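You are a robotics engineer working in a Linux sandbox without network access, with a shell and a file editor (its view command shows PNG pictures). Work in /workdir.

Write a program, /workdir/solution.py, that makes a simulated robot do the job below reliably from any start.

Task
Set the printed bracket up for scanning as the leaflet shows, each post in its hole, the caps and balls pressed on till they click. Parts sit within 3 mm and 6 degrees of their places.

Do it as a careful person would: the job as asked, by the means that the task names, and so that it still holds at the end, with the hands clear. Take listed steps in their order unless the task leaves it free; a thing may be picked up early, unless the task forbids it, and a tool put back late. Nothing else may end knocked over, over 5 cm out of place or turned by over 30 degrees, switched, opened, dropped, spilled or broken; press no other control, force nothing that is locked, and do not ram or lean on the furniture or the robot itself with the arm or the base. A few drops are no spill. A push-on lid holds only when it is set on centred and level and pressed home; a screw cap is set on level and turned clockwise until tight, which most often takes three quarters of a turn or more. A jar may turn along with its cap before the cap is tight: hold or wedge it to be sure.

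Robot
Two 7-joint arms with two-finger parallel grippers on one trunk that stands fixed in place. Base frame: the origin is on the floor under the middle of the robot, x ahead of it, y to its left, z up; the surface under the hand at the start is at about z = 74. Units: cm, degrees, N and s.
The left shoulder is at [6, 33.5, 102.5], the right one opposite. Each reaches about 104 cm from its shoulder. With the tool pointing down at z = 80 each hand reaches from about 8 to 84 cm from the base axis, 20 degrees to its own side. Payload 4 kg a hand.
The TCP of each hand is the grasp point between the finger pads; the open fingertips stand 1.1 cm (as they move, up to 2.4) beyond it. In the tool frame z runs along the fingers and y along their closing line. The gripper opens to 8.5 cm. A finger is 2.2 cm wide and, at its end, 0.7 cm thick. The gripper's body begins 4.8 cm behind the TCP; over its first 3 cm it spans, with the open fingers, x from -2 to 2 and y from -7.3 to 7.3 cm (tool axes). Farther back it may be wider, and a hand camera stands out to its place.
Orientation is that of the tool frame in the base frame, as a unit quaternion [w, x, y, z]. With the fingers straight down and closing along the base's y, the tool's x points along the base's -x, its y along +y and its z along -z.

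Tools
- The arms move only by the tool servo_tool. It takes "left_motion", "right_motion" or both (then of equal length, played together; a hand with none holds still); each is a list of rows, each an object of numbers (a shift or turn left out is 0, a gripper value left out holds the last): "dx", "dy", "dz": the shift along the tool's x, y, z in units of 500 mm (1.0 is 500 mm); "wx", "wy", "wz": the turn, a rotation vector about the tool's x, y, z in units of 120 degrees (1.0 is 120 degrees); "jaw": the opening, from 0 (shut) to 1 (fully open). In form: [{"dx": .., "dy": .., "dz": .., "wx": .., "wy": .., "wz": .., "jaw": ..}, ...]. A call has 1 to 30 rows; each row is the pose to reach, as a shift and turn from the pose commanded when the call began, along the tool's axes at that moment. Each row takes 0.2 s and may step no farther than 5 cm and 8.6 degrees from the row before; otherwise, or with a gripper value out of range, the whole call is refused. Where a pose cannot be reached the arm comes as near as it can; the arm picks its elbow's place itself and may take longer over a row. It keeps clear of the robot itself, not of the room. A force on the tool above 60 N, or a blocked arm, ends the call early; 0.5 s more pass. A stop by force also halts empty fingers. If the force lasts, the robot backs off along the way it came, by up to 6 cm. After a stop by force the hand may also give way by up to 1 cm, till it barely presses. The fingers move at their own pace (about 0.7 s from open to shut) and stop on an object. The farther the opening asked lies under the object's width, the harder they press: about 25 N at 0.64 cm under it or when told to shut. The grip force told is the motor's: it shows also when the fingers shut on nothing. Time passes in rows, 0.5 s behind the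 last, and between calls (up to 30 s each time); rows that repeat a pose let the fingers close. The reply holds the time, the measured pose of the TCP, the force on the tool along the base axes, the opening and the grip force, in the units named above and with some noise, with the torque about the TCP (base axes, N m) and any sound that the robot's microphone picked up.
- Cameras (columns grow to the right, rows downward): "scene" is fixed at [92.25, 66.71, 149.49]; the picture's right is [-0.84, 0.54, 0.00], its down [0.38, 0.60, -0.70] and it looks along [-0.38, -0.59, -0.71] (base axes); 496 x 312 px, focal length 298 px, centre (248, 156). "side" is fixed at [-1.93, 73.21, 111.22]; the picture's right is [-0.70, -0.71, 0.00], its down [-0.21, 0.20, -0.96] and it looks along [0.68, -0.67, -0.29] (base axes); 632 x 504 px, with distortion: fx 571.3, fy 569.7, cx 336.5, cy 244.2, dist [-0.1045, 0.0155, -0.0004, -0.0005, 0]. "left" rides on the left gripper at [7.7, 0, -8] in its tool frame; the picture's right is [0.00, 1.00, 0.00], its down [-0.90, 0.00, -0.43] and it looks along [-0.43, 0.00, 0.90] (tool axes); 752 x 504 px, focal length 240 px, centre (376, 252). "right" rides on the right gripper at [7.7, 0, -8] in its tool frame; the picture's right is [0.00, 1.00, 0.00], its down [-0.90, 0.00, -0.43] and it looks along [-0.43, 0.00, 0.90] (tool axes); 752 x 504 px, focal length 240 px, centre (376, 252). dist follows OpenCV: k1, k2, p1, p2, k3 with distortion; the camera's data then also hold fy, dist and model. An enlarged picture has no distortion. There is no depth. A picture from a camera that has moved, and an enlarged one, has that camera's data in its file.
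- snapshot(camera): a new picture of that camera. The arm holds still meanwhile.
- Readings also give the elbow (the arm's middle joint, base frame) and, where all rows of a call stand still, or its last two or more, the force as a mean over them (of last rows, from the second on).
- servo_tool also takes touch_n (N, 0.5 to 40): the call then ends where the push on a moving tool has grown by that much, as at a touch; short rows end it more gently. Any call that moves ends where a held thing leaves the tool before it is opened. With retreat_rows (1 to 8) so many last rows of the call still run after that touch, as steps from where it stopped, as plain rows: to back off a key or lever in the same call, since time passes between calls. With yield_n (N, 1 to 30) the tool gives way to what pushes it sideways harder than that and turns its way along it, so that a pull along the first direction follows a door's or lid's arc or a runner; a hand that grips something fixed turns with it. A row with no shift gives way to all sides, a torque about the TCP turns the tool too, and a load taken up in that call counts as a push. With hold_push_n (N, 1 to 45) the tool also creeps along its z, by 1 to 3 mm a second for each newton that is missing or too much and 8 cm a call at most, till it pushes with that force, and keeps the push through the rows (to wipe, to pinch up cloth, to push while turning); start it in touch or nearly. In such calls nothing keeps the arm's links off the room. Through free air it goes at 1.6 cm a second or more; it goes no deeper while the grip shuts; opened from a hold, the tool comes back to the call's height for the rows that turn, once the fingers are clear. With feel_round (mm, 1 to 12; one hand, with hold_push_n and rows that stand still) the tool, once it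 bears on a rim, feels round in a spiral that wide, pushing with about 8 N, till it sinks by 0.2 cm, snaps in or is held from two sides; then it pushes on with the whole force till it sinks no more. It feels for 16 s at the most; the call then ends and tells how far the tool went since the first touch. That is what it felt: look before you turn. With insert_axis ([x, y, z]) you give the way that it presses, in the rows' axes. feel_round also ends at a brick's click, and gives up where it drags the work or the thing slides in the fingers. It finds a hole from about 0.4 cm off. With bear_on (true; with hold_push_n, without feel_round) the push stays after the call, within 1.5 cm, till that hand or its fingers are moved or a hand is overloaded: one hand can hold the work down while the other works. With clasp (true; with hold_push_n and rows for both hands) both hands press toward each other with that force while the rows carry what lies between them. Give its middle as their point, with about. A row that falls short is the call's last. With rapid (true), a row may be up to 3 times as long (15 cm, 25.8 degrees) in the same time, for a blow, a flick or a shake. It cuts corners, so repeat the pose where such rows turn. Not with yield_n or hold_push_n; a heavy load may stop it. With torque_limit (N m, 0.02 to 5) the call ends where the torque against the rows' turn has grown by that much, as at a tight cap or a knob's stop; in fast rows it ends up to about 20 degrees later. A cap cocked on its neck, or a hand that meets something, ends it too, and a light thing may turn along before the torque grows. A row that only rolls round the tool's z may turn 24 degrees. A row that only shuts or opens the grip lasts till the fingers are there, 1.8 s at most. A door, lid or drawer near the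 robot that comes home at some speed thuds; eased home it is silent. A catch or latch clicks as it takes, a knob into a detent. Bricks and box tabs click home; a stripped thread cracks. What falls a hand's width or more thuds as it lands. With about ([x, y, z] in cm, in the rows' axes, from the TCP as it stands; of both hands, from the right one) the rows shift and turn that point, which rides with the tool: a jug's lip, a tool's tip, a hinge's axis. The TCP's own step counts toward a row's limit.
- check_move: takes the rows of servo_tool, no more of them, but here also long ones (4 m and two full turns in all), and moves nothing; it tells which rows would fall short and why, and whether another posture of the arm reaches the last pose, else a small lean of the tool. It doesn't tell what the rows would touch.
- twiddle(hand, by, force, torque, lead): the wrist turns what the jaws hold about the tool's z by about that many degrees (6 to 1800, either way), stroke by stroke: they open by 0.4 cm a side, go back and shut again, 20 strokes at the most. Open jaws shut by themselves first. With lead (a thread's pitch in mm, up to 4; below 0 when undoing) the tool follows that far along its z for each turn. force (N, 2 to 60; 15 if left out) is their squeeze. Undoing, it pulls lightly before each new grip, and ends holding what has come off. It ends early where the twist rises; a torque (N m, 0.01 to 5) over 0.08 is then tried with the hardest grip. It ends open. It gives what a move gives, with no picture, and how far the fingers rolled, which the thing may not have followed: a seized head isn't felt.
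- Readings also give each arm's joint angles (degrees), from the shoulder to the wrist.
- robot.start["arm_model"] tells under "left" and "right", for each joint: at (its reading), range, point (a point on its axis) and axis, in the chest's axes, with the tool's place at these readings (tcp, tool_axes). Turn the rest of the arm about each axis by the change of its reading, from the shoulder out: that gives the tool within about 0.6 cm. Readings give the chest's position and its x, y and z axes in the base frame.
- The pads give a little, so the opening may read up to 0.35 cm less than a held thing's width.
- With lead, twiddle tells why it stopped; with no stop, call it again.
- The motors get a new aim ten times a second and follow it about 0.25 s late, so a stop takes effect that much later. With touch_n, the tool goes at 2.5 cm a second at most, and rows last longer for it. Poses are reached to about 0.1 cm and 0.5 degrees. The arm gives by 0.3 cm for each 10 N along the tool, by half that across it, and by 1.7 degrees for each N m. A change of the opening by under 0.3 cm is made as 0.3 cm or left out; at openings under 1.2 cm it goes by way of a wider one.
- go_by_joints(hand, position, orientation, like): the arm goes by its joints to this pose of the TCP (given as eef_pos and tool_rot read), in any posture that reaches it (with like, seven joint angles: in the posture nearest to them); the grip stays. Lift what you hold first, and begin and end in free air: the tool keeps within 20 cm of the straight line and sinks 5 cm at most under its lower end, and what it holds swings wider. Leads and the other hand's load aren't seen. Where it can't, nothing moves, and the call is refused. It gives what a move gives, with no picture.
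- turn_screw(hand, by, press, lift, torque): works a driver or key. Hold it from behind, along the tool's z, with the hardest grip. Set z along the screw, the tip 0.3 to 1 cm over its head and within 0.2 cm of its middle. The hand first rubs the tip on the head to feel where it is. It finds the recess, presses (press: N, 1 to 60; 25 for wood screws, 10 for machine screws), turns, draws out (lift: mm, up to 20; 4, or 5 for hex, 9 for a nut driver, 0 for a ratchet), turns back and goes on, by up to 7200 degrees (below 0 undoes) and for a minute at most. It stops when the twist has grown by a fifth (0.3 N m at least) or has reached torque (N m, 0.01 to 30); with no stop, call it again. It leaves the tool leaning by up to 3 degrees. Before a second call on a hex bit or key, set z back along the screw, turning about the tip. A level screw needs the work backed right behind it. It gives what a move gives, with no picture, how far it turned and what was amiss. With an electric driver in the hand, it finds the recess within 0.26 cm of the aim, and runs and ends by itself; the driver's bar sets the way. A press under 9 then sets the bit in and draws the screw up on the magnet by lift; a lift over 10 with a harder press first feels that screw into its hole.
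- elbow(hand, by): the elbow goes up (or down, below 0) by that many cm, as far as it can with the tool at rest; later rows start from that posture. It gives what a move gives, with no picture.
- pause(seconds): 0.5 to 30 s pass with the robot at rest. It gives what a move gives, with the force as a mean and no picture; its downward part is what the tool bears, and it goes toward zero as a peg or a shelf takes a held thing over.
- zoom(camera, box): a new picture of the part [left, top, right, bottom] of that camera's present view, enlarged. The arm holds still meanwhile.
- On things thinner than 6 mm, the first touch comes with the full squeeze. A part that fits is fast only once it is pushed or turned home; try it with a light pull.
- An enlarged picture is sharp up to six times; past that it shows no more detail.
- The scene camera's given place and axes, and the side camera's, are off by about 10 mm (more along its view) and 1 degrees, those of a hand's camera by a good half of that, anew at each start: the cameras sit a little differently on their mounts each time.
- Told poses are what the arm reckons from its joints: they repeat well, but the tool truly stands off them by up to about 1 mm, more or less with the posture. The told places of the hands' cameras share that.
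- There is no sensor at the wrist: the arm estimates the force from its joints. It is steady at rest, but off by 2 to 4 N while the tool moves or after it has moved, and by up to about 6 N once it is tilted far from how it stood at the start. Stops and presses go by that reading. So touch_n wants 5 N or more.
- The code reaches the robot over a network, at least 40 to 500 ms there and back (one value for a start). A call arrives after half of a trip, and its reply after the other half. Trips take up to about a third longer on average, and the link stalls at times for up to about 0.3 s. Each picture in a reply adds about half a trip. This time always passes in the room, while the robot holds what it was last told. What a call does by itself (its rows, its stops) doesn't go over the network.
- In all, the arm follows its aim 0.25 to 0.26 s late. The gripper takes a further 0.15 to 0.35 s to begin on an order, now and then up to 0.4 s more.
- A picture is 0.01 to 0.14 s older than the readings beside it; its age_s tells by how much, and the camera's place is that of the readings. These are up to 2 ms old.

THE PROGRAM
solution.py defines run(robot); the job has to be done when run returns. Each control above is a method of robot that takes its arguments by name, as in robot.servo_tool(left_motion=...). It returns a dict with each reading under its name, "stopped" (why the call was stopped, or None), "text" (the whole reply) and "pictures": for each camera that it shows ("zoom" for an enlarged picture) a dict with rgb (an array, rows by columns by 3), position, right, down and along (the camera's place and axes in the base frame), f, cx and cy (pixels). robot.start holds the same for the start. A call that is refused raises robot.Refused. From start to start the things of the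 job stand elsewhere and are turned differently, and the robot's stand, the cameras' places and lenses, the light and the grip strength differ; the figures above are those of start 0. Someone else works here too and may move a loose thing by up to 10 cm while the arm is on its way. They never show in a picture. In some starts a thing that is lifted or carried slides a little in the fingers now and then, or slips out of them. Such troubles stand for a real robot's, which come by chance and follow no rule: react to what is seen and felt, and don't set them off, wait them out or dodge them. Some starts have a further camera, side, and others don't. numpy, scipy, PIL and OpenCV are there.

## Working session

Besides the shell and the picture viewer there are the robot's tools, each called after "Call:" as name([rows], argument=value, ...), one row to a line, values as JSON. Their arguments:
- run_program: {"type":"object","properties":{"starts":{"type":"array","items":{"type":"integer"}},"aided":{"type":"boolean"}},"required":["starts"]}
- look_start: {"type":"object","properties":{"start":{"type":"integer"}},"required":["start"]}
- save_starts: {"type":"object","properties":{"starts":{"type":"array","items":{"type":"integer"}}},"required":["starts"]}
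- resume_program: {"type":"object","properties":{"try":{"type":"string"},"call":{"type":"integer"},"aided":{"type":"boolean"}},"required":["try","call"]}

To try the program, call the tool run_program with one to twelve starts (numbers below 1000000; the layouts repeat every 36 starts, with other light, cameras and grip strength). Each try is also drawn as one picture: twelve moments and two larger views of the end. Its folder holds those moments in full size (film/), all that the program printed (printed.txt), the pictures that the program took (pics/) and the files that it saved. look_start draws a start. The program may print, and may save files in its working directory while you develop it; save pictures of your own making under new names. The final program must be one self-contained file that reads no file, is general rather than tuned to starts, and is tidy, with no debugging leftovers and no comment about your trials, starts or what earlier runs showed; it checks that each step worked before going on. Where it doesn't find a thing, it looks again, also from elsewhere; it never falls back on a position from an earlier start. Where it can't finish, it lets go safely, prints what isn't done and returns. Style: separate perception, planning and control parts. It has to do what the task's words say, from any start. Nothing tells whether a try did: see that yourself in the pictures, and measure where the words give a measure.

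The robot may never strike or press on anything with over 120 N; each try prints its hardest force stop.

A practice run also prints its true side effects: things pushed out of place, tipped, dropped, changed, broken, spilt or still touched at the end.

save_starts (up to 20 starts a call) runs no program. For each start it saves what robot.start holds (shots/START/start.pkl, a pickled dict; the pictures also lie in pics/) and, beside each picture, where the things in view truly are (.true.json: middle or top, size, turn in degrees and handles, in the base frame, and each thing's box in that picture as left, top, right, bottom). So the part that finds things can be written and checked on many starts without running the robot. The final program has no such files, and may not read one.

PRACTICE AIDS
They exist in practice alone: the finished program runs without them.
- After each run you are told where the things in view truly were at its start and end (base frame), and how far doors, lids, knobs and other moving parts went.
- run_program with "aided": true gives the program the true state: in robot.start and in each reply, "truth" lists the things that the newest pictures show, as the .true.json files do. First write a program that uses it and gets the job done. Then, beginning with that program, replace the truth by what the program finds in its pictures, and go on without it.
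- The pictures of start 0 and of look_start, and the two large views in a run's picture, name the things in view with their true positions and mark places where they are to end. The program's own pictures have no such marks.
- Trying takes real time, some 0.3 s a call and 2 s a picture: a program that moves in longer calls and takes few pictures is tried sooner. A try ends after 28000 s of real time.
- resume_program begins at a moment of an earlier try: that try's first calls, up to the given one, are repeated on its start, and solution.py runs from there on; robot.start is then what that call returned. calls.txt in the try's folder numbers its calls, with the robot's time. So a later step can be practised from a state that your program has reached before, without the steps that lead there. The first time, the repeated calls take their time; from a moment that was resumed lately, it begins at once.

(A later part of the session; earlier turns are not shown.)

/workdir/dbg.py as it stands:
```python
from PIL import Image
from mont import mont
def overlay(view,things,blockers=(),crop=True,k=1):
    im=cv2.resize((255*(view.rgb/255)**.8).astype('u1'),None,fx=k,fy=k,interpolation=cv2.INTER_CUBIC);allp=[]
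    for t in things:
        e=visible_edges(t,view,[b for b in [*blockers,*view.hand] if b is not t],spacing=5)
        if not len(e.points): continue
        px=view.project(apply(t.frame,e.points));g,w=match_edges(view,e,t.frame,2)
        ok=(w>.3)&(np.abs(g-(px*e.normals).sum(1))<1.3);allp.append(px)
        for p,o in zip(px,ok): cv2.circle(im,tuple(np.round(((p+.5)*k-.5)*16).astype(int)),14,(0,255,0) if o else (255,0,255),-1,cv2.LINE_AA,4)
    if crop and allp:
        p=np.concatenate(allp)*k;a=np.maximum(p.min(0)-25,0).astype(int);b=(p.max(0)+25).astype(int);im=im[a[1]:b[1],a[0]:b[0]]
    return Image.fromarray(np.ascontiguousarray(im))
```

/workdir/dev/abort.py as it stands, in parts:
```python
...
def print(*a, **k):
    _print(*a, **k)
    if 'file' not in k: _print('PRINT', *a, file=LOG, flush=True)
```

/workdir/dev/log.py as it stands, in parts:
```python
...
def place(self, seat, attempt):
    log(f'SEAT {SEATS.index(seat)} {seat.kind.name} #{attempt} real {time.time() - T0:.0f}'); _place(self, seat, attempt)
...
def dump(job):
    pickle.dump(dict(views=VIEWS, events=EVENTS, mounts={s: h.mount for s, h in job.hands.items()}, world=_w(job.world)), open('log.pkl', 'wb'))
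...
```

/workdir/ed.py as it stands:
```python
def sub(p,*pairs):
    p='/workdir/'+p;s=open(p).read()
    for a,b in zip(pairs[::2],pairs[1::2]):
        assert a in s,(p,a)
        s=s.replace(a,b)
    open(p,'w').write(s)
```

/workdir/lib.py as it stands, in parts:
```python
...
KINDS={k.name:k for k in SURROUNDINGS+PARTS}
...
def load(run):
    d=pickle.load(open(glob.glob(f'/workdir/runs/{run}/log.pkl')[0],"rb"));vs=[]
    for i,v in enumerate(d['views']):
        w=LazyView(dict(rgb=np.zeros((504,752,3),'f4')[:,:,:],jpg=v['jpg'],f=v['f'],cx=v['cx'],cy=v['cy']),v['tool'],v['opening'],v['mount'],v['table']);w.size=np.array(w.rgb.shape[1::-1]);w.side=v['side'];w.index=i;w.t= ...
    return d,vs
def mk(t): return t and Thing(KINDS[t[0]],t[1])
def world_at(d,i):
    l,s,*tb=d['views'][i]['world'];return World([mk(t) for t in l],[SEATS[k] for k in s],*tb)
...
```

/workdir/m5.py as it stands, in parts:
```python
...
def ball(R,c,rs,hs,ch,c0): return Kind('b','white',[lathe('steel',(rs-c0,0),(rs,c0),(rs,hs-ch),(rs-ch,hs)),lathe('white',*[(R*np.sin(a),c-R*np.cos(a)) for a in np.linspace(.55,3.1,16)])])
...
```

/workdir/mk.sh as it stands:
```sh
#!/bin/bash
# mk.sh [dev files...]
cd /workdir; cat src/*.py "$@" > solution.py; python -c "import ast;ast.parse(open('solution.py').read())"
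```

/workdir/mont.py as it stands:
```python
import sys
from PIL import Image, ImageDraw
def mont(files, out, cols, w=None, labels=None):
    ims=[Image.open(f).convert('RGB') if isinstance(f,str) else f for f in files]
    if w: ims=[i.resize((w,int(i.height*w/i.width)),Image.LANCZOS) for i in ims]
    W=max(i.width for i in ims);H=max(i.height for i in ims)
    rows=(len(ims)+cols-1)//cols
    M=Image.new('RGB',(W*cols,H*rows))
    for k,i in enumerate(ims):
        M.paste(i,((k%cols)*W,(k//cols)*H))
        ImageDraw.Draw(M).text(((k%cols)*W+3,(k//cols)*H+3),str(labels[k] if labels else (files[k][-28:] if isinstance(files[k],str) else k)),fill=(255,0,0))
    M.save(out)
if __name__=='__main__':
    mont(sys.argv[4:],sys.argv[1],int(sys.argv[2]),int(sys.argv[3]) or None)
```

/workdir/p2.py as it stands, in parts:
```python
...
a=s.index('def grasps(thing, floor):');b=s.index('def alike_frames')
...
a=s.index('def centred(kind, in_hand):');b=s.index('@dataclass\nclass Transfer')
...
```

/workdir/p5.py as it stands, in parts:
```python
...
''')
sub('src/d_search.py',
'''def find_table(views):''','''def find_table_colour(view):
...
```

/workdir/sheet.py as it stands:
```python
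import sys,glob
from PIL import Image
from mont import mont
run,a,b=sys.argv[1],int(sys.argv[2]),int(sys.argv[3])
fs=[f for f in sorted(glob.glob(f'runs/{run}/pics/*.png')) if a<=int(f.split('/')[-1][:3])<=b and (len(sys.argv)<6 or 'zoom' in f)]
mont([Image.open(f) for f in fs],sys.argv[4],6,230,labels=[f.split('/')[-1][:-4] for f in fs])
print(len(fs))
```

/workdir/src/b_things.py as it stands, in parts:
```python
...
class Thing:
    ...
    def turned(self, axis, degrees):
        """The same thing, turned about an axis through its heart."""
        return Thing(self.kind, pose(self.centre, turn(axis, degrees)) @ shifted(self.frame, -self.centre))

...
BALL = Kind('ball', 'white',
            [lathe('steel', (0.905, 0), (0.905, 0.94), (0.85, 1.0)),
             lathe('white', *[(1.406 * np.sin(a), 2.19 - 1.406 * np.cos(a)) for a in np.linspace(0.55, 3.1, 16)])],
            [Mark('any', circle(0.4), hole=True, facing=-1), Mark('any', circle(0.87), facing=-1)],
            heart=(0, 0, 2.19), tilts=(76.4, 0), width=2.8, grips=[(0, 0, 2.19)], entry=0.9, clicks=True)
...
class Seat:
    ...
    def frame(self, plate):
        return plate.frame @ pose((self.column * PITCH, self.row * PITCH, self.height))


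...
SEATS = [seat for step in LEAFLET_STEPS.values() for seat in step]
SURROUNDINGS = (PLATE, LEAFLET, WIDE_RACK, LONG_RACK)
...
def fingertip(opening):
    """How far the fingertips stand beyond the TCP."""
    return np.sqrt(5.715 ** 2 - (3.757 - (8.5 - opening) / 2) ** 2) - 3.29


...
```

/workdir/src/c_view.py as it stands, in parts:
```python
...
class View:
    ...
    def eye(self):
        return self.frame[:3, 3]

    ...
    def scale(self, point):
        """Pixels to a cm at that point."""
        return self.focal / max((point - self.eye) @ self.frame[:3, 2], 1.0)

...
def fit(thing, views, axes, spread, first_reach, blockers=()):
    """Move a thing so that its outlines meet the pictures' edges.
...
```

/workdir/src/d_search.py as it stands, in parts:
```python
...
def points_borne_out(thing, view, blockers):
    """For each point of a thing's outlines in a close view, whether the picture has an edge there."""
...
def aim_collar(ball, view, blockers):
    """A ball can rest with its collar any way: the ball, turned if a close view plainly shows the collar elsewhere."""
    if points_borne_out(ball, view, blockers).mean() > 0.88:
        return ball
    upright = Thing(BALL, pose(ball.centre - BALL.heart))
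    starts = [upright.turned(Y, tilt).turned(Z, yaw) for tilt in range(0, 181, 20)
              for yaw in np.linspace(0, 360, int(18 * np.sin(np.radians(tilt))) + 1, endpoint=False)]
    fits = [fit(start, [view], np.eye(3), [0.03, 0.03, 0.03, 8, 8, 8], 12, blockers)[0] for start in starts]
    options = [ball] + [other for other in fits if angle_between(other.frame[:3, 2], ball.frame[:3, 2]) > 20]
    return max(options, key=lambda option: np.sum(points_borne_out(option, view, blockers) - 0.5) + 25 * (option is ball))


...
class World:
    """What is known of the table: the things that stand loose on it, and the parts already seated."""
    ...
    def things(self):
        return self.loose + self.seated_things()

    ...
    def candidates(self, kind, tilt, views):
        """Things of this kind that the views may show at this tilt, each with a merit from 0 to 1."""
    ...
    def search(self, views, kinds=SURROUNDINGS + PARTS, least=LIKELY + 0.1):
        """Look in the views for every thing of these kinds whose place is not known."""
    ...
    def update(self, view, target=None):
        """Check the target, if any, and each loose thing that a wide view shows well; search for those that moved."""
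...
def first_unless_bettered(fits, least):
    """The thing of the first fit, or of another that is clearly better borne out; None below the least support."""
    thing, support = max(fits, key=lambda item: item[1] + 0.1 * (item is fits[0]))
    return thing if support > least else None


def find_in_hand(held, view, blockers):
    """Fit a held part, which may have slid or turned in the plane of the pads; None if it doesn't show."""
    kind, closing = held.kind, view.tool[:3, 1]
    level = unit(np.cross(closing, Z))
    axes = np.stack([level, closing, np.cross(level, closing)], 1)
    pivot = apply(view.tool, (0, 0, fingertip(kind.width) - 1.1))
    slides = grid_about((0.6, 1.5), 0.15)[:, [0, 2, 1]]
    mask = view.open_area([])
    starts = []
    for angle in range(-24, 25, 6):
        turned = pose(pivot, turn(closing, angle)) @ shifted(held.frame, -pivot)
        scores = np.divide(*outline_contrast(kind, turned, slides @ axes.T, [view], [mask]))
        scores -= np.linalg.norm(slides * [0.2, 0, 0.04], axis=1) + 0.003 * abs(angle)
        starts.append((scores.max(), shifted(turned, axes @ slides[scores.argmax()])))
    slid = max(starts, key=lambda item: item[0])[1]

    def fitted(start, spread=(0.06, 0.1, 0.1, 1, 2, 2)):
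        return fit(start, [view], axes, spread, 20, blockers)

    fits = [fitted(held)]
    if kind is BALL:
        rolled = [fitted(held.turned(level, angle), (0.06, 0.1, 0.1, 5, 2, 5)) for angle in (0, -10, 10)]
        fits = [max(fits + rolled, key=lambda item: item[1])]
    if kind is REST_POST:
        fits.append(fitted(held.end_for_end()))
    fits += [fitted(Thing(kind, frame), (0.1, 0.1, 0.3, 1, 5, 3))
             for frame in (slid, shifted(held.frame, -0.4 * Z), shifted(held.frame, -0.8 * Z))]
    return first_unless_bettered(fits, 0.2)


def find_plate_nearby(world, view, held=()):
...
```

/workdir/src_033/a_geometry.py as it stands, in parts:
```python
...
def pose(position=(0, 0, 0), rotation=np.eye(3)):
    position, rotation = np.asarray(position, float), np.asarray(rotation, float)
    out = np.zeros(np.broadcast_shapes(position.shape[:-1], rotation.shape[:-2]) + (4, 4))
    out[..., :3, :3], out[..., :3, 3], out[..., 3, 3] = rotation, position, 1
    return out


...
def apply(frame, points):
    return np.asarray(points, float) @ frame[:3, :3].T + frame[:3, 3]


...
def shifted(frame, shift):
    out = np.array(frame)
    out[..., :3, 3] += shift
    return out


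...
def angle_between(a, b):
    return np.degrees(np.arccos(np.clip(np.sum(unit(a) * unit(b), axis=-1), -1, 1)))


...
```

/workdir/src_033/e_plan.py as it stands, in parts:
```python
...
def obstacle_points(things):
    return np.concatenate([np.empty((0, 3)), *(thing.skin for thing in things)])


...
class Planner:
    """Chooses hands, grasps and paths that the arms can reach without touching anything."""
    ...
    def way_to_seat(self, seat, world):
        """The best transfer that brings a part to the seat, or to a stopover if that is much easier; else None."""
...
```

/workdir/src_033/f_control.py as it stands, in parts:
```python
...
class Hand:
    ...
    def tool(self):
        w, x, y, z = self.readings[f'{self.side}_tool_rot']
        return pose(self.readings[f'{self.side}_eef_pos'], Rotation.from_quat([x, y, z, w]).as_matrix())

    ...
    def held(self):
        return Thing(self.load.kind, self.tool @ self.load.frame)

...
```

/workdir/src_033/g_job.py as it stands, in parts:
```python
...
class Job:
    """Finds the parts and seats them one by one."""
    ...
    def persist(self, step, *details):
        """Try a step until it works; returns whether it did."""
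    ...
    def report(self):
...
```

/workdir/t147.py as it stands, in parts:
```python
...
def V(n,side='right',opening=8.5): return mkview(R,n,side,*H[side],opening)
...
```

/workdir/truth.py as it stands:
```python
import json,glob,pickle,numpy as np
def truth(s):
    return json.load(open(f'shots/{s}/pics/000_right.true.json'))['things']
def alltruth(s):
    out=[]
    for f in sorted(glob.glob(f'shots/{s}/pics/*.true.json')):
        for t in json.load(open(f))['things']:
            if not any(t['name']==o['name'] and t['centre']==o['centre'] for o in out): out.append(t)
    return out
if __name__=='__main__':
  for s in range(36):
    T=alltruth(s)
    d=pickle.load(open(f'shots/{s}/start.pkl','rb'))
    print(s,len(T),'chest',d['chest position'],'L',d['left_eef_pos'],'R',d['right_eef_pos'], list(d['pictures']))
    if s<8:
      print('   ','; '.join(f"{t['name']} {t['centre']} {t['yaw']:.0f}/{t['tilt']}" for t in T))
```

```bash
cd /workdir && python - <<'E'
from ed import sub
sub('src/d_search.py','''    if points_borne_out(ball, view, blockers).mean() > 0.88:
        return ball
    upright = Thing(BALL, pose(ball.centre - BALL.heart))
    starts = [upright.turned(Y, tilt).turned(Z, yaw) for tilt in range(0, 181, 20)
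              for yaw in np.linspace(0, 360, int(18 * np.sin(np.radians(tilt))) + 1, endpoint=False)]
    fits = [fit(start, [view], np.eye(3), [0.03, 0.03, 0.03, 8, 8, 8], 12, blockers)[0] for start in starts]
    options = [ball] + [other for other in fits if angle_between(other.frame[:3, 2], ball.frame[:3, 2]) > 20]
    return max(options, key=lambda option: np.sum(points_borne_out(option, view, blockers) - 0.5) + 25 * (option is ball))
''','''    def evidence(option):
        return np.sum(points_borne_out(option, view, blockers) - 0.5) + 25 * (option is ball)

    if points_borne_out(ball, view, blockers).mean() > 0.88:
        return ball
    upright = Thing(BALL, pose(ball.centre - BALL.heart))
    starts = [upright.turned(Y, tilt).turned(Z, yaw) for tilt in range(60, 181, 15)
              for yaw in np.linspace(0, 360, int(24 * np.sin(np.radians(tilt))) + 1, endpoint=False)]
    fits = [fit(start, [view], np.eye(3), [0.03, 0.03, 0.03, 8, 8, 8], 16, blockers)[0] for start in starts]
    others = [other for other in fits if angle_between(other.frame[:3, 2], ball.frame[:3, 2]) > 20]
    return max([ball, *others], key=evidence)
''')
E
cat > tcol4.py <<'E'
exec(open('t147.py').read().split("if __name__")[0])
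def ev(t,v,b): p=points_borne_out(t,v,b);return f'{p.mean():.2f},{np.sum(p-.5):.0f}'
ims=[]
for n in (415,418,421,424,451,454,457):
    v=V(n,'right',2.75);c=apply(v.tool,(0,0,fingertip(2.8)-1.1))
    best=max((fit(Thing(BALL,pose(c+dz*v.tool[:3,2]-BALL.heart)),[v],np.eye(3),[.2,.2,.2,3,3,3],20) for dz in(-.6,-.3,0,.3)),key=lambda r:r[1])
    t=find_in_hand(best[0],v,[]) or best[0];t0=time.time();r=aim_collar(t,v,[])
    print(n,int(v.scale(c)),round(t.tilt),ev(t,v,[]),'->',round(r.tilt),ev(r,v,[]),round(time.time()-t0,1));ims.append(overlay(v,[r]))
mont(ims,'v/a.png',7,190)
E
python tcol3.py 147 > v/p1.txt & python tcol4.py; wait; cat v/p1.txt
```

```text
415 47 0 0.33,-24 -> 73 0.58,20 3.6
418 47 16 0.46,-6 -> 70 0.85,87 3.3
421 48 11 0.55,6 -> 70 0.90,102 3.4
424 57 0 0.64,22 -> 69 0.89,118 4.2
451 46 1 0.37,-16 -> 74 0.60,26 3.8
454 46 9 0.41,-11 -> 73 0.69,48 4.2
457 57 3 0.66,24 -> 71 0.81,94 4.2
375 [71.61 -3.48 75.4 ] tilt147 -10 0.83,80 4.8
377 [71.57 -3.47 75.4 ] tilt147 -10 0.81,84 4.7
379 [71.56 -3.49 75.4 ] tilt147 -10 0.92,108 5.3
382 [71.57 -3.47 75.4 ] tilt148 -11 0.95,174 10.8
387 [71.54 -3.51 75.4 ] tilt147 -11 0.92,157 6.3
391 [71.53 -3.49 75.43] tilt146 -11 0.93,162 6.1
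403 [37.98  5.89 75.4 ] tilt148 -68 0.97,187 5.9
406 [37.93  5.87 75.4 ] tilt148 -68 0.97,188 6.0
410 [37.92  5.88 75.4 ] tilt148 -68 0.96,186 6.3
441 [39.97  4.97 75.4 ] tilt147 -76 0.97,189 5.8
445 [39.97  4.96 75.41] tilt147 -76 0.97,196 5.8
```

```bash
cd /workdir && python - <<'E'
from ed import sub
sub('src/d_search.py','''             for frame in (slid, shifted(held.frame, -0.4 * Z), shifted(held.frame, -0.8 * Z))]
    return first_unless_bettered(fits, 0.2)
''','''             for frame in (slid, shifted(held.frame, -0.4 * Z), shifted(held.frame, -0.8 * Z))]
    thing = first_unless_bettered(fits, 0.2)
    return aim_collar(thing, view, blockers) if thing and kind is BALL else thing
''')
E
cat mkres.sh; ls dev shots | tr '\n' ' '; sed -n 1,12p tplan.py | cut -c1-200; grep -n -E "^3(2[0-9]|3[0-9]) " runs/035_start147/calls.txt | tr '\n' ';'
cat > tb3.py <<'E'
exec(open('lib.py').read())
marks=BALL.marks
for run in sys.argv[1:]:
    d,vs=load(run);allv=vs[:12]
    for v in allv: v.rgb=v.rgb;v.frame=v.tool@d['mounts'][v.side]
    i=next(i for i,v in enumerate(d['views']) if v['world'] and len(v['world'][0])>10)
    out=[]
    for m in ([],marks):
        BALL.marks=m;w=world_at(d,i);w.loose=[t for t in w.loose if t.kind is not BALL]
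        out.append(np.round(sorted([x[0] for x in w.candidates(BALL,76.4,allv)])[::-1][:4],2))
    print(run,*out,flush=True)
E
python tb3.py $(ls runs/026_*/log.pkl runs/022_*/log.pkl | cut -d/ -f2)
```

```text
#!/bin/bash
# mkres.sh run view "[seats]" : builds the program and prints the call to resume at
sed "s/__RUN__/$1/; s/__VIEW__/$2/; s/__SEATS__/$3/" dev/resume_t.py > dev/_r.py; ./mk.sh dev/log.py dev/_r.py
awk -v n=$2 '$4=="snapshot"||$4=="zoom"{k++; if(k==n-1) print "call", $0}' runs/$1/calls.txt
python -c "import pickle;print(pickle.load(open('runs/$1/log.pkl','rb'))['views'][$2]['t'])"
dev: _r.py abort.py drop.py full.py log.py part.py resume_t.py snap_t.py survey.py  shots: 0 1 10 11 12 13 14 15 16 17 18 19 2 20 21 22 23 24 25 26 27 28 29 3 30 31 32 33 34 35 4 47 48 49 5 6 7 8 9 exec(open('lib.py').read())
W=pickle.load(open('worlds.pkl','rb'))
for s in map(int,sys.argv[1:]):
    st,l=W[s];w=World([Thing(KINDS[n],f) for n,f in l]);P=Planner(st);out=[];t0=time.time()
    for seat in SEATS:
        if not w.all_of(seat.kind): out.append('-');continue
        for leg in range(3):
            t1=time.time();way=P.way_to_seat(seat,w)
            if not way:
                t=w.all_of(seat.kind)[0];out.append(f"[FAIL {seat.kind.name} {t.centre[:2].round()} {time.time()-t1:.0f}s]");break
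            t=way.thing
            if way.stopover is None:
320:320 805.8 s servo_tool;321:321 806.4 s zoom;322:322 809.3 s servo_tool;323:323 811.1 s servo_tool;324:324 813.1 s servo_tool;325:325 815.6 s servo_tool;326:326 817.7 s servo_tool;327:327 818.3 s snapshot;328:328 826.0 s servo_tool;329:329 827.2 s zoom;330:330 832.8 s servo_tool;331:331 833.6 s zoom;332:332 839.2 s servo_tool;333:333 839.8 s zoom;334:334 851.8 s servo_tool;335:335 858.5 s servo_tool;336:336 859.1 s zoom;337:337 860.1 s snapshot;338:338 872.0 s servo_tool;339:339 878.9 s servo_tool;022_start119 [0.74 0.73 0.69 0.2 ] [0.75 0.72 0.69 0.2 ]
022_start120 [0.74 0.73 0.65 0.18] [0.74 0.73 0.65 0.18]
022_start121 [0.7  0.69 0.64 0.19] [0.7  0.69 0.63 0.19]
022_start122 [0.75 0.68 0.63 0.2 ] [0.75 0.68 0.63 0.2 ]
022_start142 [0.69 0.68 0.65 0.2 ] [0.7  0.68 0.66 0.2 ]
022_start151 [0.68 0.67 0.6  0.19] [0.68 0.67 0.6  0.19]
026_start123 [0.71 0.7  0.57 0.15] [0.71 0.71 0.57 0.15]
026_start124 [0.69 0.69 0.61 0.17] [0.69 0.69 0.61 0.17]
026_start125 [0.72 0.69 0.65 0.25] [0.72 0.71 0.64 0.25]
026_start126 [0.68 0.65 0.59 0.21] [0.67 0.65 0.59 0.21]
026_start127 [0.7  0.7  0.62 0.17] [0.7  0.69 0.62 0.17]
026_start128 [0.73 0.68 0.62 0.22] [0.73 0.68 0.62 0.22]
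```

```bash
cd /workdir && cat dev/resume_t.py; cat > tb4.py <<'E'
exec(open('lib.py').read())
loose,table,H=pickle.load(open('v/035_start147.pkl','rb'))
P=Planner(pickle.load(open('shots/3/start.pkl','rb')));rng=np.random.default_rng(int(sys.argv[1]))
for tilt in (100,120,148,165,180):
    out=[]
    for k in range(5):
        w=World([mk(t) for t in loose if KINDS[t[0]] in SURROUNDINGS],SEATS[:15],table)
        while True:
            c=np.array([rng.uniform(36,80),rng.uniform(-45,45),75.4])
            if np.linalg.norm(obstacle_points(w.things())[:,:2]-c[:2],axis=1).min()>4: break
        b=Thing(BALL,pose(c-BALL.heart)).turned(Y,tilt).turned(Z,rng.uniform(0,360));b.astray=True;w.loose.append(b)
        t0=time.time();way=P.way_to_seat(SEATS[15],w)
        out.append(f"{c[:2].round()} "+(f"{way.side[0]} c{way.cost:.0f} p{angle_between(way.grasp[:3,2],-Z):.0f}"+(f" stop{angle_between(way.stopover[0][:3,2],Z):.0f}" if way.stopover is not None else '') if way else 'NONE')+f' {time.time()-t0:.0f}s')
    print(tilt,*out,sep=' | ',flush=True)
E
python tb4.py 1 > v/p1.txt & python tb4.py 2; wait; cat v/p1.txt; sed -n 305,319p runs/035_start147/calls.txt | tr '\n' ';'
```

```text
RUN, VIEW, SEAT_LIST = '__RUN__', __VIEW__, __SEATS__
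def run(robot):
    d = pickle.load(open(f'/workdir/runs/{RUN}/log.pkl', 'rb'))
    saved = pickle.load(open(f"/workdir/shots/{RUN.split('start')[1]}/start.pkl", 'rb'))
    class Proxy:
        start = saved
        def __getattr__(self, name): return getattr(robot, name)
    job = Job(Proxy())
    job.planner.readings.update({k: v for k, v in robot.pause(seconds=0.5).items() if k != 'pictures'})
    kinds = {k.name: k for k in SURROUNDINGS + PARTS}
    loose, seated, table = d['views'][VIEW]['world']
    job.world = World([Thing(kinds[n], f) for n, f in loose], [SEATS[k] for k in seated], table)
    job.clicked = set(job.world.seated)
    for side, hand in job.hands.items(): hand.mount = d['mounts'][side]
    job.hand = job.hands[d['views'][VIEW]['side']]
    try:
        for i in SEAT_LIST: print(i, job.persist(job.place, SEATS[i]))
        job.persist(job.withdraw)
    except Exception:
        print(traceback.format_exc())
    dump(job)
100 | [ 72. -37.] r c6 p52 1s | [ 68. -28.] r c1 p10 stop76 5s | [79. 16.] l c1 p10 stop76 5s | [58. 35.] l c1 p0 stop76 5s | [50. 38.] l c1 p0 stop76 5s
120 | [ 67. -35.] r c2 p10 stop76 5s | [45. 35.] l c3 p20 stop76 6s | [73. 13.] l c2 p20 stop76 4s | [74. -6.] r c4 p14 stop76 6s | [63. 30.] l c2 p10 stop76 4s
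148 | [ 66. -14.] l c9 p12 stop76 10s | [ 46. -36.] r c3 p30 stop76 4s | [76. 30.] l c4 p45 stop76 5s | [79.  8.] r c5 p46 stop76 6s | [ 54. -27.] r c4 p30 stop76 9s
165 | [44.  9.] l c6 p45 stop76 66s | [37. 30.] l c6 p45 stop76 42s | [77. 23.] l c5 p45 stop76 23s | [ 78. -25.] r c6 p52 stop76 21s | [49. 38.] l c5 p45 stop76 35s
180 | [ 37. -18.] l c10 p45 stop76 8s | [ 72. -35.] r c9 p45 stop76 12s | [79. -5.] l c8 p45 stop76 7s | [ 38. -10.] l c8 p45 stop76 8s | [ 43. -26.] r c10 p45 stop76 8s
100 | [59. 41.] l c1 p10 stop76 6s | [ 78. -17.] r c0 p10 stop76 4s | [72. -8.] r c1 p10 stop76 5s | [37. 23.] r c1 p10 stop76 7s | [ 69. -20.] r c1 p10 stop76 5s
120 | [79. 42.] l c2 p20 stop76 5s | [43. 42.] l c4 p0 stop76 5s | [41. 11.] l c1 p20 stop76 7s | [63. 38.] l c2 p10 stop76 4s | [39. 13.] r c1 p20 stop76 6s
148 | [73.  1.] l c4 p30 stop76 7s | [ 69. -32.] r c4 p30 stop76 8s | [66. 26.] l c3 p30 stop76 8s | [ 71. -28.] r c7 p10 stop76 7s | [74. 33.] l c6 p12 stop76 7s
165 | [36. 13.] r c6 p45 stop76 63s | [ 73. -20.] l c6 p52 stop76 33s | [64. 27.] l c8 p45 stop76 40s | [75. -7.] r c5 p52 stop76 27s | [37. 16.] r c5 p45 stop76 60s
180 | [72. 35.] l c8 p45 stop76 5s | [45. 30.] l c8 p45 stop76 7s | [ 72. -30.] r c8 p45 stop76 6s | [ 36. -21.] r c9 p45 stop76 7s | [41. 12.] l c8 p45 stop76 8s
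305 773.3 s servo_tool;306 773.9 s snapshot;307 775.0 s zoom;308 777.4 s servo_tool;309 778.0 s snapshot;310 779.2 s zoom;311 781.6 s servo_tool;312 785.6 s servo_tool;313 787.9 s servo_tool;314 790.2 s servo_tool;315 790.8 s zoom;316 798.6 s servo_tool;317 799.2 s zoom;318 800.2 s snapshot;319 802.2 s servo_tool;
```

Call:
save_starts(starts=[147])

```text
shots/147: start.pkl, pics/000_scene.true.json, pics/000_right.true.json, pics/000_left.true.json, pics/000_side.true.json
```

```bash
cd /workdir && python - <<'E'
import glob
pics=[f.split('/')[-1] for f in sorted(glob.glob('runs/035_start147/pics/*.png')) if not f.split('/')[-1].startswith('000')]
calls=[l.split() for l in open('runs/035_start147/calls.txt') if l.split()[-1] in('zoom','snapshot')]
for p,c in zip(pics,calls):
    if 360<=int(p[:3])<=380: print(p,c)
E
cat > dev/res147.py <<'E'

def run(robot):
    loose, table, H = pickle.load(open('/workdir/v/035_start147.pkl', 'rb'))
    saved = pickle.load(open('/workdir/shots/147/start.pkl', 'rb'))
    class Proxy:
        start = saved
        def __getattr__(self, name): return getattr(robot, name)
    job = Job(Proxy())
    job.planner.readings.update({k: v for k, v in robot.pause(seconds=0.5).items() if k != 'pictures'})
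    kinds = {k.name: k for k in SURROUNDINGS}
    job.world = World([Thing(kinds[n], f) for n, f in loose if n in kinds], SEATS[:15], table)
    job.clicked = set(job.world.seated)
    for side, hand in job.hands.items(): hand.mount = H[side][1]
    job.hand = job.hands['right']
    try:
        print(job.persist(lambda seat, attempt: job.place(seat, attempt + 1), SEATS[15]))
        job.persist(job.inspect)
        job.persist(job.withdraw)
        job.report()
    except Exception:
        print(traceback.format_exc())
    dump(job)
E
./mk.sh dev/log.py dev/res147.py
```

```text
360_zoom.png ['315', '790.8', 's', 'zoom']
362_zoom.png ['317', '799.2', 's', 'zoom']
363_right.png ['318', '800.2', 's', 'snapshot']
366_zoom.png ['321', '806.4', 's', 'zoom']
372_right.png ['327', '818.3', 's', 'snapshot']
375_zoom.png ['329', '827.2', 's', 'zoom']
377_zoom.png ['331', '833.6', 's', 'zoom']
379_zoom.png ['333', '839.8', 's', 'zoom']
```

Call:
resume_program(try="035_start147", call=326)

```text
start 147: the program ran to its end; ended at 970 s after 50 calls; force stops 0; side effects: none; picture: runs/037_start147/film.png
truly, at the start (base frame, cm): hole plate middle [53.3, -8.9, 75.0], turned 70.0 degrees; rest post middle [65.2, 16.5, 76.1], turned -105.0 degrees; rest post middle [73.4, 11.2, 76.1], turned -104.0 degrees; rest post middle [60.7, 25.9, 76.1], turned -167.0 degrees; clamp post middle [81.1, 9.5, 76.9], turned -160.0 degrees; clamp post middle [41.6, 8.6, 76.9], turned -172.0 degrees; printed bracket middle [65.9, 40.2, 75.7], turned 65.0 degrees; clamp strap middle [69.3, -35.8, 74.5], turned -25.0 degrees; long stem middle [56.4, -34.5, 79.2], turned -83.0 degrees; long stem middle [57.5, -43.6, 79.2], turned -83.0 degrees; short stem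 middle [67.2, -45.3, 76.5], turned 110.0 degrees; target drum middle [66.4, -27.1, 75.9], turned -100.0 degrees; clamp cap middle [52.1, 26.2, 74.8], turned -85.0 degrees; clamp cap middle [75.1, 0.5, 74.8], turned -102.0 degrees; reference ball middle [79.3, -4.9, 75.3], turned 170.0 degrees; reference ball middle [42.7, -46.3, 75.3], turned 69.0 degrees
truly, at the end (base frame, cm): hole plate middle [53.3, -8.9, 75.0], turned 70.0 degrees; rest post middle [53.8, -13.6, 76.9], turned -123.0 degrees; rest post middle [47.3, -6.9, 76.9], turned -151.0 degrees; rest post middle [56.7, -5.7, 76.9], turned 173.0 degrees; clamp post middle [52.7, -4.3, 77.7], turned -148.0 degrees; clamp post middle [49.9, -12.2, 77.7], turned -175.0 degrees; printed bracket middle [51.4, -8.3, 79.5], turned 70.0 degrees; clamp strap middle [51.3, -8.2, 79.1], turned 71.0 degrees; long stem middle [58.0, -1.7, 79.4], turned -57.0 degrees; long stem middle [44.5, -14.7, 79.4], turned -43.0 degrees; short stem middle [57.8, -15.0, 77.3], turned 90.0 degrees; target drum middle [50.2, 1.1, 76.7], turned -45.0 degrees; clamp cap middle [49.9, -12.2, 80.4], turned -118.0 degrees; clamp cap middle [52.7, -4.3, 80.4], turned -121.0 degrees; reference ball middle [44.5, -14.7, 85.0], turned 86.0 degrees; reference ball middle [57.8, -15.0, 80.8], turned 147.0 degrees
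True
16 of 16 parts are on their seats.
```

```bash
cd /workdir && grep -v "^    t" runs/037_start147/log.txt | cut -c1-150 | head -70; python sheet.py 037_start147 0 999 v/a.png z; python sheet.py 035_start148 165 260 v/b.png z;  python sheet.py 035_start147 85 150 v/c.png z
```

```text
  view 0 l f240
  view 1 r f240
SEAT 15 ball #1 real 863
  view 2 r f240
  found ball[71.6 -3.6 75.4]/76 missing []
  way right cost0.6 tilt10 at[71.39 -3.49 76.79] open4.6 STOPOVER
  view 3 r f1442
  view 4 r f1442
  view 5 r f1442
  STUDY ball [71.59 -3.56 75.4 ] 76 -> [(array([71.67, -3.55, 75.59]), 147)] 0.70
  way right cost7.9 tilt17 at[71.8  -4.01 77.19] open4.6 STOPOVER
  view 6 r f1276
  refind ball [71.67 -3.55 75.59] [ 0.09 -0.03 -0.01] rot[0.   0.   1.21] merit0.56/0.20
  view 7 r f240
  view 8 r f862
  refind ball [71.76 -3.58 75.58] [-0.01 -0.03 -0.02] rot[-0.   -0.   -0.74] merit0.41/0.15
    BY JOINTS right [37.24  7.26 79.27] [  76.5   75.     5.    52.1   36.2   99.2 -143.5]
  view 9 r f240
  found ball[38.2  5.9 75.4]/76 missing []
  way right cost4.0 tilt38 at[38.53  5.24 76.81] open4.6 
  view 10 r f1380
  refind ball [38.16  5.92 75.4 ] [ 0.15 -0.26  0.  ] rot[ 0.   -0.   -0.39] merit0.83/0.82
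  view 11 r f240
  view 12 r f877
  refind ball [38.31  5.66 75.4 ] [ 0.   -0.03 -0.  ] rot[-0.   -0.    0.49] merit0.69/0.62
  view 13 r f240
  refind hole plate [53.16 -8.83 76.02] [0.05 0.11 0.04] rot[ 0.   -0.    0.08] merit0.57/0.40
  view 14 r f546
  in hand ball [-0.09 -0.02 -0.13] rot[ 2.07  0.24 -1.61] sup0.50/0.53/0.47/0.37/0.47
  plate [-0.06 -0.08  0.04] rot[-0.   -0.02  0.05] sup0.95
  view 15 r f240
  refind hole plate [53.2  -8.72 76.06] [ 0.03 -0.15  0.02] rot[ 0.    0.   -0.26] merit0.59/0.59
  view 16 r f544
  in hand ball [ 0.02 -0.01 -0.03] rot[-0.31  0.26  0.26] sup0.51/0.51/0.42/0.42/0.42
  plate [0.02 0.   0.03] rot[-0.01 -0.01  0.1 ] sup0.96
  view 17 r f857
  plate [-0.04  0.1   0.1 ] rot[-0.02 -0.03  0.25] sup0.97
  on seat ball [0.   0.01 0.01] rot[-0.24  0.23  0.03] sup0.68/0.04
PRINT True
  view 18 r f240
  view 19 r f588
  plate [ 0.04 -0.05  0.16] rot[ 0.02 -0.03  0.19] sup0.91
  on seat cap [ 0.04 -0.01 -0.  ] rot[-0.16 -0.14 -0.  ] sup0.86/0.82
  plate [ 0.04 -0.05  0.16] rot[ 0.02 -0.03  0.19] sup0.91
  on seat cap [-0.    0.01 -0.01] rot[-0.01 -0.13 -0.01] sup0.80/0.78
  plate [ 0.04 -0.05  0.16] rot[ 0.02 -0.03  0.19] sup0.91
  on seat target drum [0.02 0.04 0.01] rot[ 0.34 -0.31  0.  ] sup0.91/0.84
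  plate [ 0.04 -0.05  0.16] rot[ 0.02 -0.03  0.19] sup0.91
  on seat ball [-0.02 -0.03 -0.01] rot[0.05 0.02 0.  ] sup0.80/0.77
  plate [ 0.04 -0.05  0.16] rot[ 0.02 -0.03  0.19] sup0.91
  on seat ball [ 0.06 -0.03  0.01] rot[ 0.02  0.01 -0.  ] sup0.53/0.40
  plate [ 0.04 -0.05  0.16] rot[ 0.02 -0.03  0.19] sup0.91
  on seat ball [-0.01  0.   -0.02] rot[ 0.   -0.01 -0.01] sup0.83/0.78
PRINT 16 of 16 parts are on their seats.
11
22
15
```

View /workdir/v/a.png

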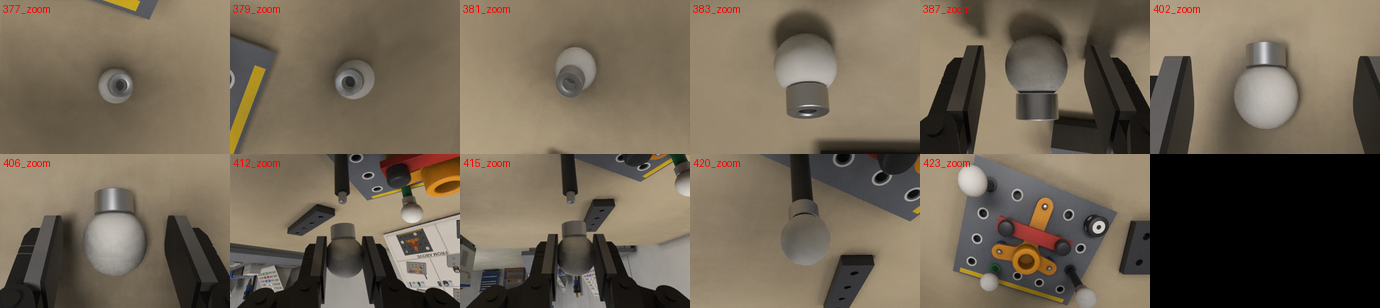

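View /workdir/v/b.png

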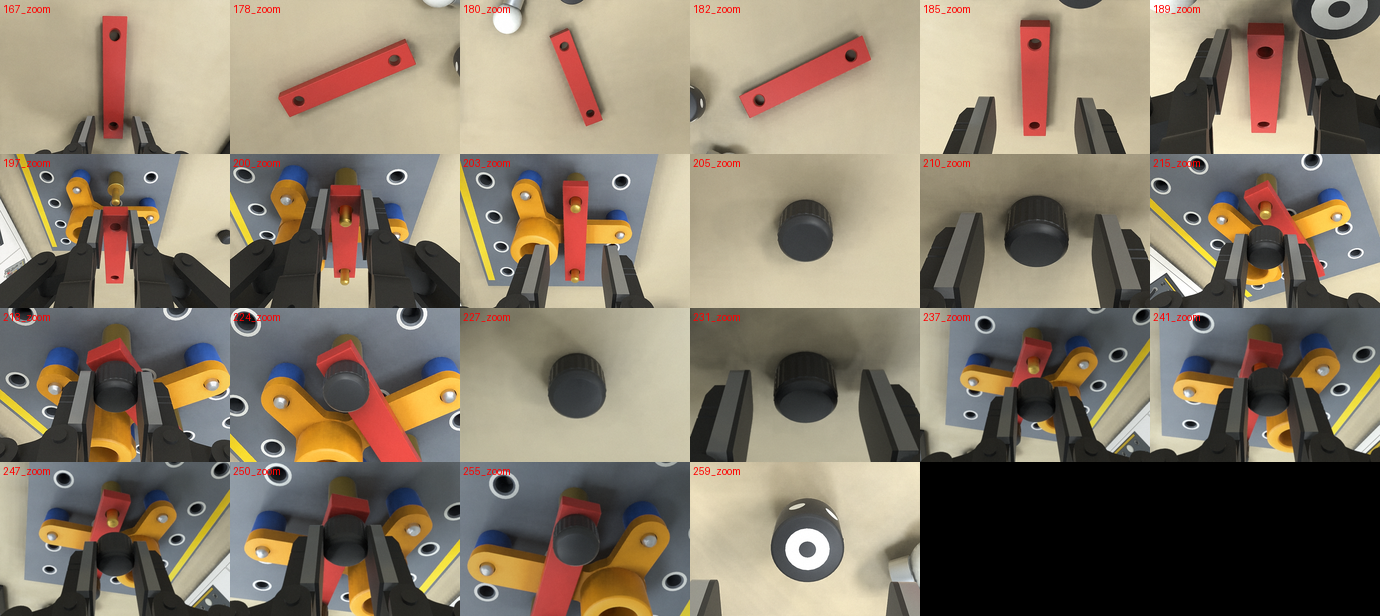

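```bash
cd /workdir && cat > tsg.py <<'E'
import pickle,glob,re,numpy as np
rows=[]
for f in sorted(glob.glob('runs/0[12]*/log.txt')):
    run=f.split('/')[1]
    if int(run[:3])<14 or int(run[:3])>26: continue
    try: d=pickle.load(open(f[:-3]+'pkl','rb'))
    except Exception: continue
    txt=open(f).read()
    m=re.search(r'SEAT 6 strap #0.*?(?=SEAT 7|\Z)',txt,re.S)
    if not m: continue
    for part in re.split(r'(?=SEAT 6)',m.group(0))[1:]:
        ev=[e for e in d['events'] if e[0]=='refind' and e[2][0]=='strap' and e[3] and f'view {e[1]} ' in part]
        if not ev: continue
        e=ev[-1];tool=d['views'][e[1]]['tool'];loc=np.linalg.inv(e[3][1])@tool
        if loc[2,3]>5: continue
        tip=loc[:3,3]+1.3*loc[:3,2]
        ih=re.findall(r'in hand strap (\[.*?\]) rot(\[.*?\])',part)
        rows.append((round(abs(tip[0]),1),run,'LOST' in part,[re.sub(r'\s+',' ',x[1]) for x in ih[:1]],re.findall(r'PRINT Setback: (.*)',part)))
mid=[r for r in rows if r[0]<2];end=[r for r in rows if r[0]>=2]
print(len(mid),sum(r[2] for r in mid),len(end),sum(r[2] for r in end))
for r in end: print(*r)
for r in mid:
    if r[2] or r[4]: print(*r)
E
python tsg.py; grep -h "in hand ball" runs/026*/log.txt | sed 's/.*sup//' | head -12 | tr '\n' ' '; grep -h -E "Setback" runs/02[0-26]*/printed.txt runs/02[0-26]*/log.txt runs/03[345]*/printed.txt | sed 's/PRINT //' | sort | uniq -c | sort -rn
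```

```text
0 0 67 3
4.2 014_start37 False ['[ 0.03 -0.23 0.25]'] []
4.2 014_start38 False ['[0.06 0.18 0.02]'] []
4.1 014_start41 False ['[-0.09 -0.17 -0.33]'] []
4.2 014_start53 True [] ['the strap is not in the fingers.']
4.2 014_start53 False ['[ 0.01 -0.45 0.27]'] []
4.2 014_start56 False ['[-0.02 0.6 0.19]'] []
4.2 014_start65 False ['[-0.01 2.62 -0.09]'] []
4.2 015_start11 False [] ['dropped on purpose.']
4.2 015_start11 False [] ['the strap is not between the fingers.']
4.2 015_start11 False [] ['the strap is not in the fingers.']
4.2 015_start11 False [] ['the strap is not in the fingers.']
4.2 015_start12 False [] ['dropped on purpose.']
4.2 015_start12 False ['[-0.23 0.63 1.13]'] ['the strap does not stand on its seat.']
4.2 015_start12 False ['[-0.06 1.11 0.44]'] []
4.2 015_start13 False [] ['dropped on purpose.']
4.2 015_start13 False ['[-0.06 -0.21 0.02]'] []
4.2 015_start14 False [] ['dropped on purpose.']
5.0 015_start14 False [] ['the strap is not between the fingers.']
3.8 015_start14 False [] ['the strap is not between the fingers.']
3.9 015_start14 False ['[ 0.06 15.72 -0.69]'] []
4.1 017_start16 False [] ['dropped on purpose.']
4.1 017_start16 False ['[-0.15 0. 0.14]'] []
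4.1 017_start17 False [] ['dropped on purpose.']
4.7 017_start17 False ['[0.04 0.1 0.18]'] []
4.2 017_start18 False [] ['dropped on purpose.']
4.8 017_start18 False ['[-0.01 0.11 0.11]'] []
4.3 017_start19 False [] ['dropped on purpose.']
4.1 017_start19 False [] ['the strap is not in the fingers.']
5.0 017_start19 False [] ['the strap is not between the fingers.']
5.0 017_start19 False [] ['the strap is not between the fingers.']
3.8 017_start19 False [] ['the strap is not between the fingers.']
3.9 017_start19 False [] ['the strap is not in the fingers.']
4.2 017_start19 False [] ['the strap is not in the fingers.']
4.2 018_start22 False ['[ 0.03 -0.33 -0.02]'] []
4.2 018_start23 False ['[ 0.07 -0.03 -0.32]'] []
4.2 018_start24 False ['[-0.01 -0.06 -0.13]'] []
4.3 018_start25 False ['[-0.04 0.08 0.01]'] []
4.2 018_start26 False ['[ 0.2 0.45 -0.16]'] []
4.2 018_start54 False ['[-0. -1.72 -0.17]'] []
4.2 020_start27 False ['[ 0.08 -0.45 0.35]'] []
4.2 020_start28 False ['[ 0.06 -0.02 0.24]'] []
4.1 020_start30 False ['[-0.03 -0.3 -0.08]'] []
4.2 020_start31 False ['[-0.04 -0.14 -0.23]'] []
4.2 020_start32 False ['[ 0.01 -0.31 0. ]'] []
4.2 020_start33 False ['[ 0.02 0.03 -0.08]'] []
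4.3 021_start101 False ['[-0.01 -0.22 -0.09]'] []
4.2 021_start114 False ['[ 0.17 -0. -0.01]'] []
4.2 021_start117 False ['[ 0.01 -0.2 0.11]'] []
4.2 021_start118 False ['[ 0.07 -0.19 0. ]'] []
4.2 021_start34 True [] ['the strap is not in the fingers.']
4.7 021_start34 False [] ['the strap is not in the fingers.']
4.1 021_start34 False [] ['the strap is not in the fingers.']
4.8 021_start34 True [] ['the strap is not in the fingers.']
4.2 021_start34 False ['[0.75 0.66 1.25]'] []
4.1 021_start35 False ['[-0.13 0.74 0.2 ]'] []
4.3 022_start119 False ['[ 0.03 0.1 -0.04]'] []
4.2 022_start120 False ['[ 0.19 -0.01 0.19]'] []
4.2 022_start121 False ['[ 0.24 -0.18 0.52]'] []
4.3 022_start122 False ['[0.07 0.17 0.39]'] []
4.2 022_start142 False ['[ 0.13 0.41 -1.2 ]'] []
4.2 022_start151 False ['[ 0.13 0.2 -1.09]'] []
4.2 026_start123 False ['[ 0.05 -0.66 0.23]'] []
4.1 026_start124 False ['[-0.07 -0.01 -0.13]'] []
4.2 026_start125 False ['[-0.05 1.02 0. ]'] []
4.2 026_start126 False ['[ 0.04 -0.75 -0.33]'] []
4.1 026_start127 False ['[ 0.01 -0.53 0.35]'] []
4.1 026_start128 False ['[-0.3 -0.01 0.45]'] []
0.82/0.71/0.82/0.83/0.26 0.73/0.85/0.10/0.83/0.24 0.71/0.69/0.21/0.70/0.23 0.73/0.81/0.16/0.81/0.28 0.85/0.84/0.65/0.88/0.24 0.90/0.89/0.68/0.90/0.20 0.74/0.76/0.78/0.77/0.25 0.75/0.76/0.76/0.75/0.26 0.72/0.73/0.48/0.51/0.24 0.68/0.68/0.68/0.69/0.26 0.72/0.71/0.72/0.73/0.24 0.83/0.83/0.17/0.76/0.24       7 Setback: no ball is in sight.
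      6 Setback: the strap is not in the fingers.
      3 Setback: the rest post is not in the fingers.
      3 Setback: the bracket is not in the fingers.
      3 Setback: the ball is not in the fingers.
      2 Setback: the short stem is not in the fingers.
      2 Setback: the short stem does not show in the fingers.
      2 Setback: the rest post is not between the fingers.
      2 Setback: the clamp post is not in the fingers.
      2 Setback: the bracket is not between the fingers.
      2 Setback: the ball is not between the fingers.
      2 Setback: the ball does not stand on its seat.
      2 Setback: the ball did not go into its seat.
      2 Setback: it found no way there; nothing moved.
      1 Setback: the rest post does not come to lie well.
      1 Setback: the cap did not go into its seat.
```

```bash
cd /workdir && cat mk.sh && ./mk.sh && wc -l solution.py && awk 'length>120' solution.py | head && python -m pyflakes solution.py 2>&1 | head; ls; free -m
```

```text
#!/bin/bash
# mk.sh [dev files...]
cd /workdir; cat src/*.py "$@" > solution.py; python -c "import ast;ast.parse(open('solution.py').read())"
2178 solution.py
python3.13: No module named pyflakes
arm0.py
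base.py
c1.py
c2.py
col.py
dbg.py
dev
dg.sh
dims.py
e1.py
e2.py
e3.py
e4.py
ed.py
ends.py
ev.sh
kin.py
lg.sh
lib.py
m1.py
m2.py
m3.py
m4.py
m5.py
mk.sh
mkres.sh
mksnap.sh
mont.py
p1.py
p2.py
p3.py
p4.py
p5.py
pics
replay.py
runs
s1.pkl
s2.pkl
sheet.py
shots
solution.py
src
src_014
src_017
src_021
src_022
src_026
src_033
start0
study.pkl
t.py
t1.py
t147.py
t2.py
t3.py
tb2.py
tb3.py
tb4.py
tball.py
tcap.py
tcap2.py
tcap3.py
tcol.py
tcol2.py
tcol3.py
tcol4.py
terr.py
tflip.py
thand.py
thard.py
tih.py
tleaf.py
tlink.py
tmem.py
tpl.py
tplan.py
tplate.py
tpn.py
tpress.py
tref.py
troute.py
truth.py
tseat.py
tsg.py
tsh.py
tst2.py
tst3.py
tstrap.py
tstray.py
tstudy.py
tsurv.py
twhy.py
v
worlds.pkl
               total        used        free      shared  buff/cache   available
Mem:            3984         383        1800          13        2046        3601
Swap:              0           0           0
```

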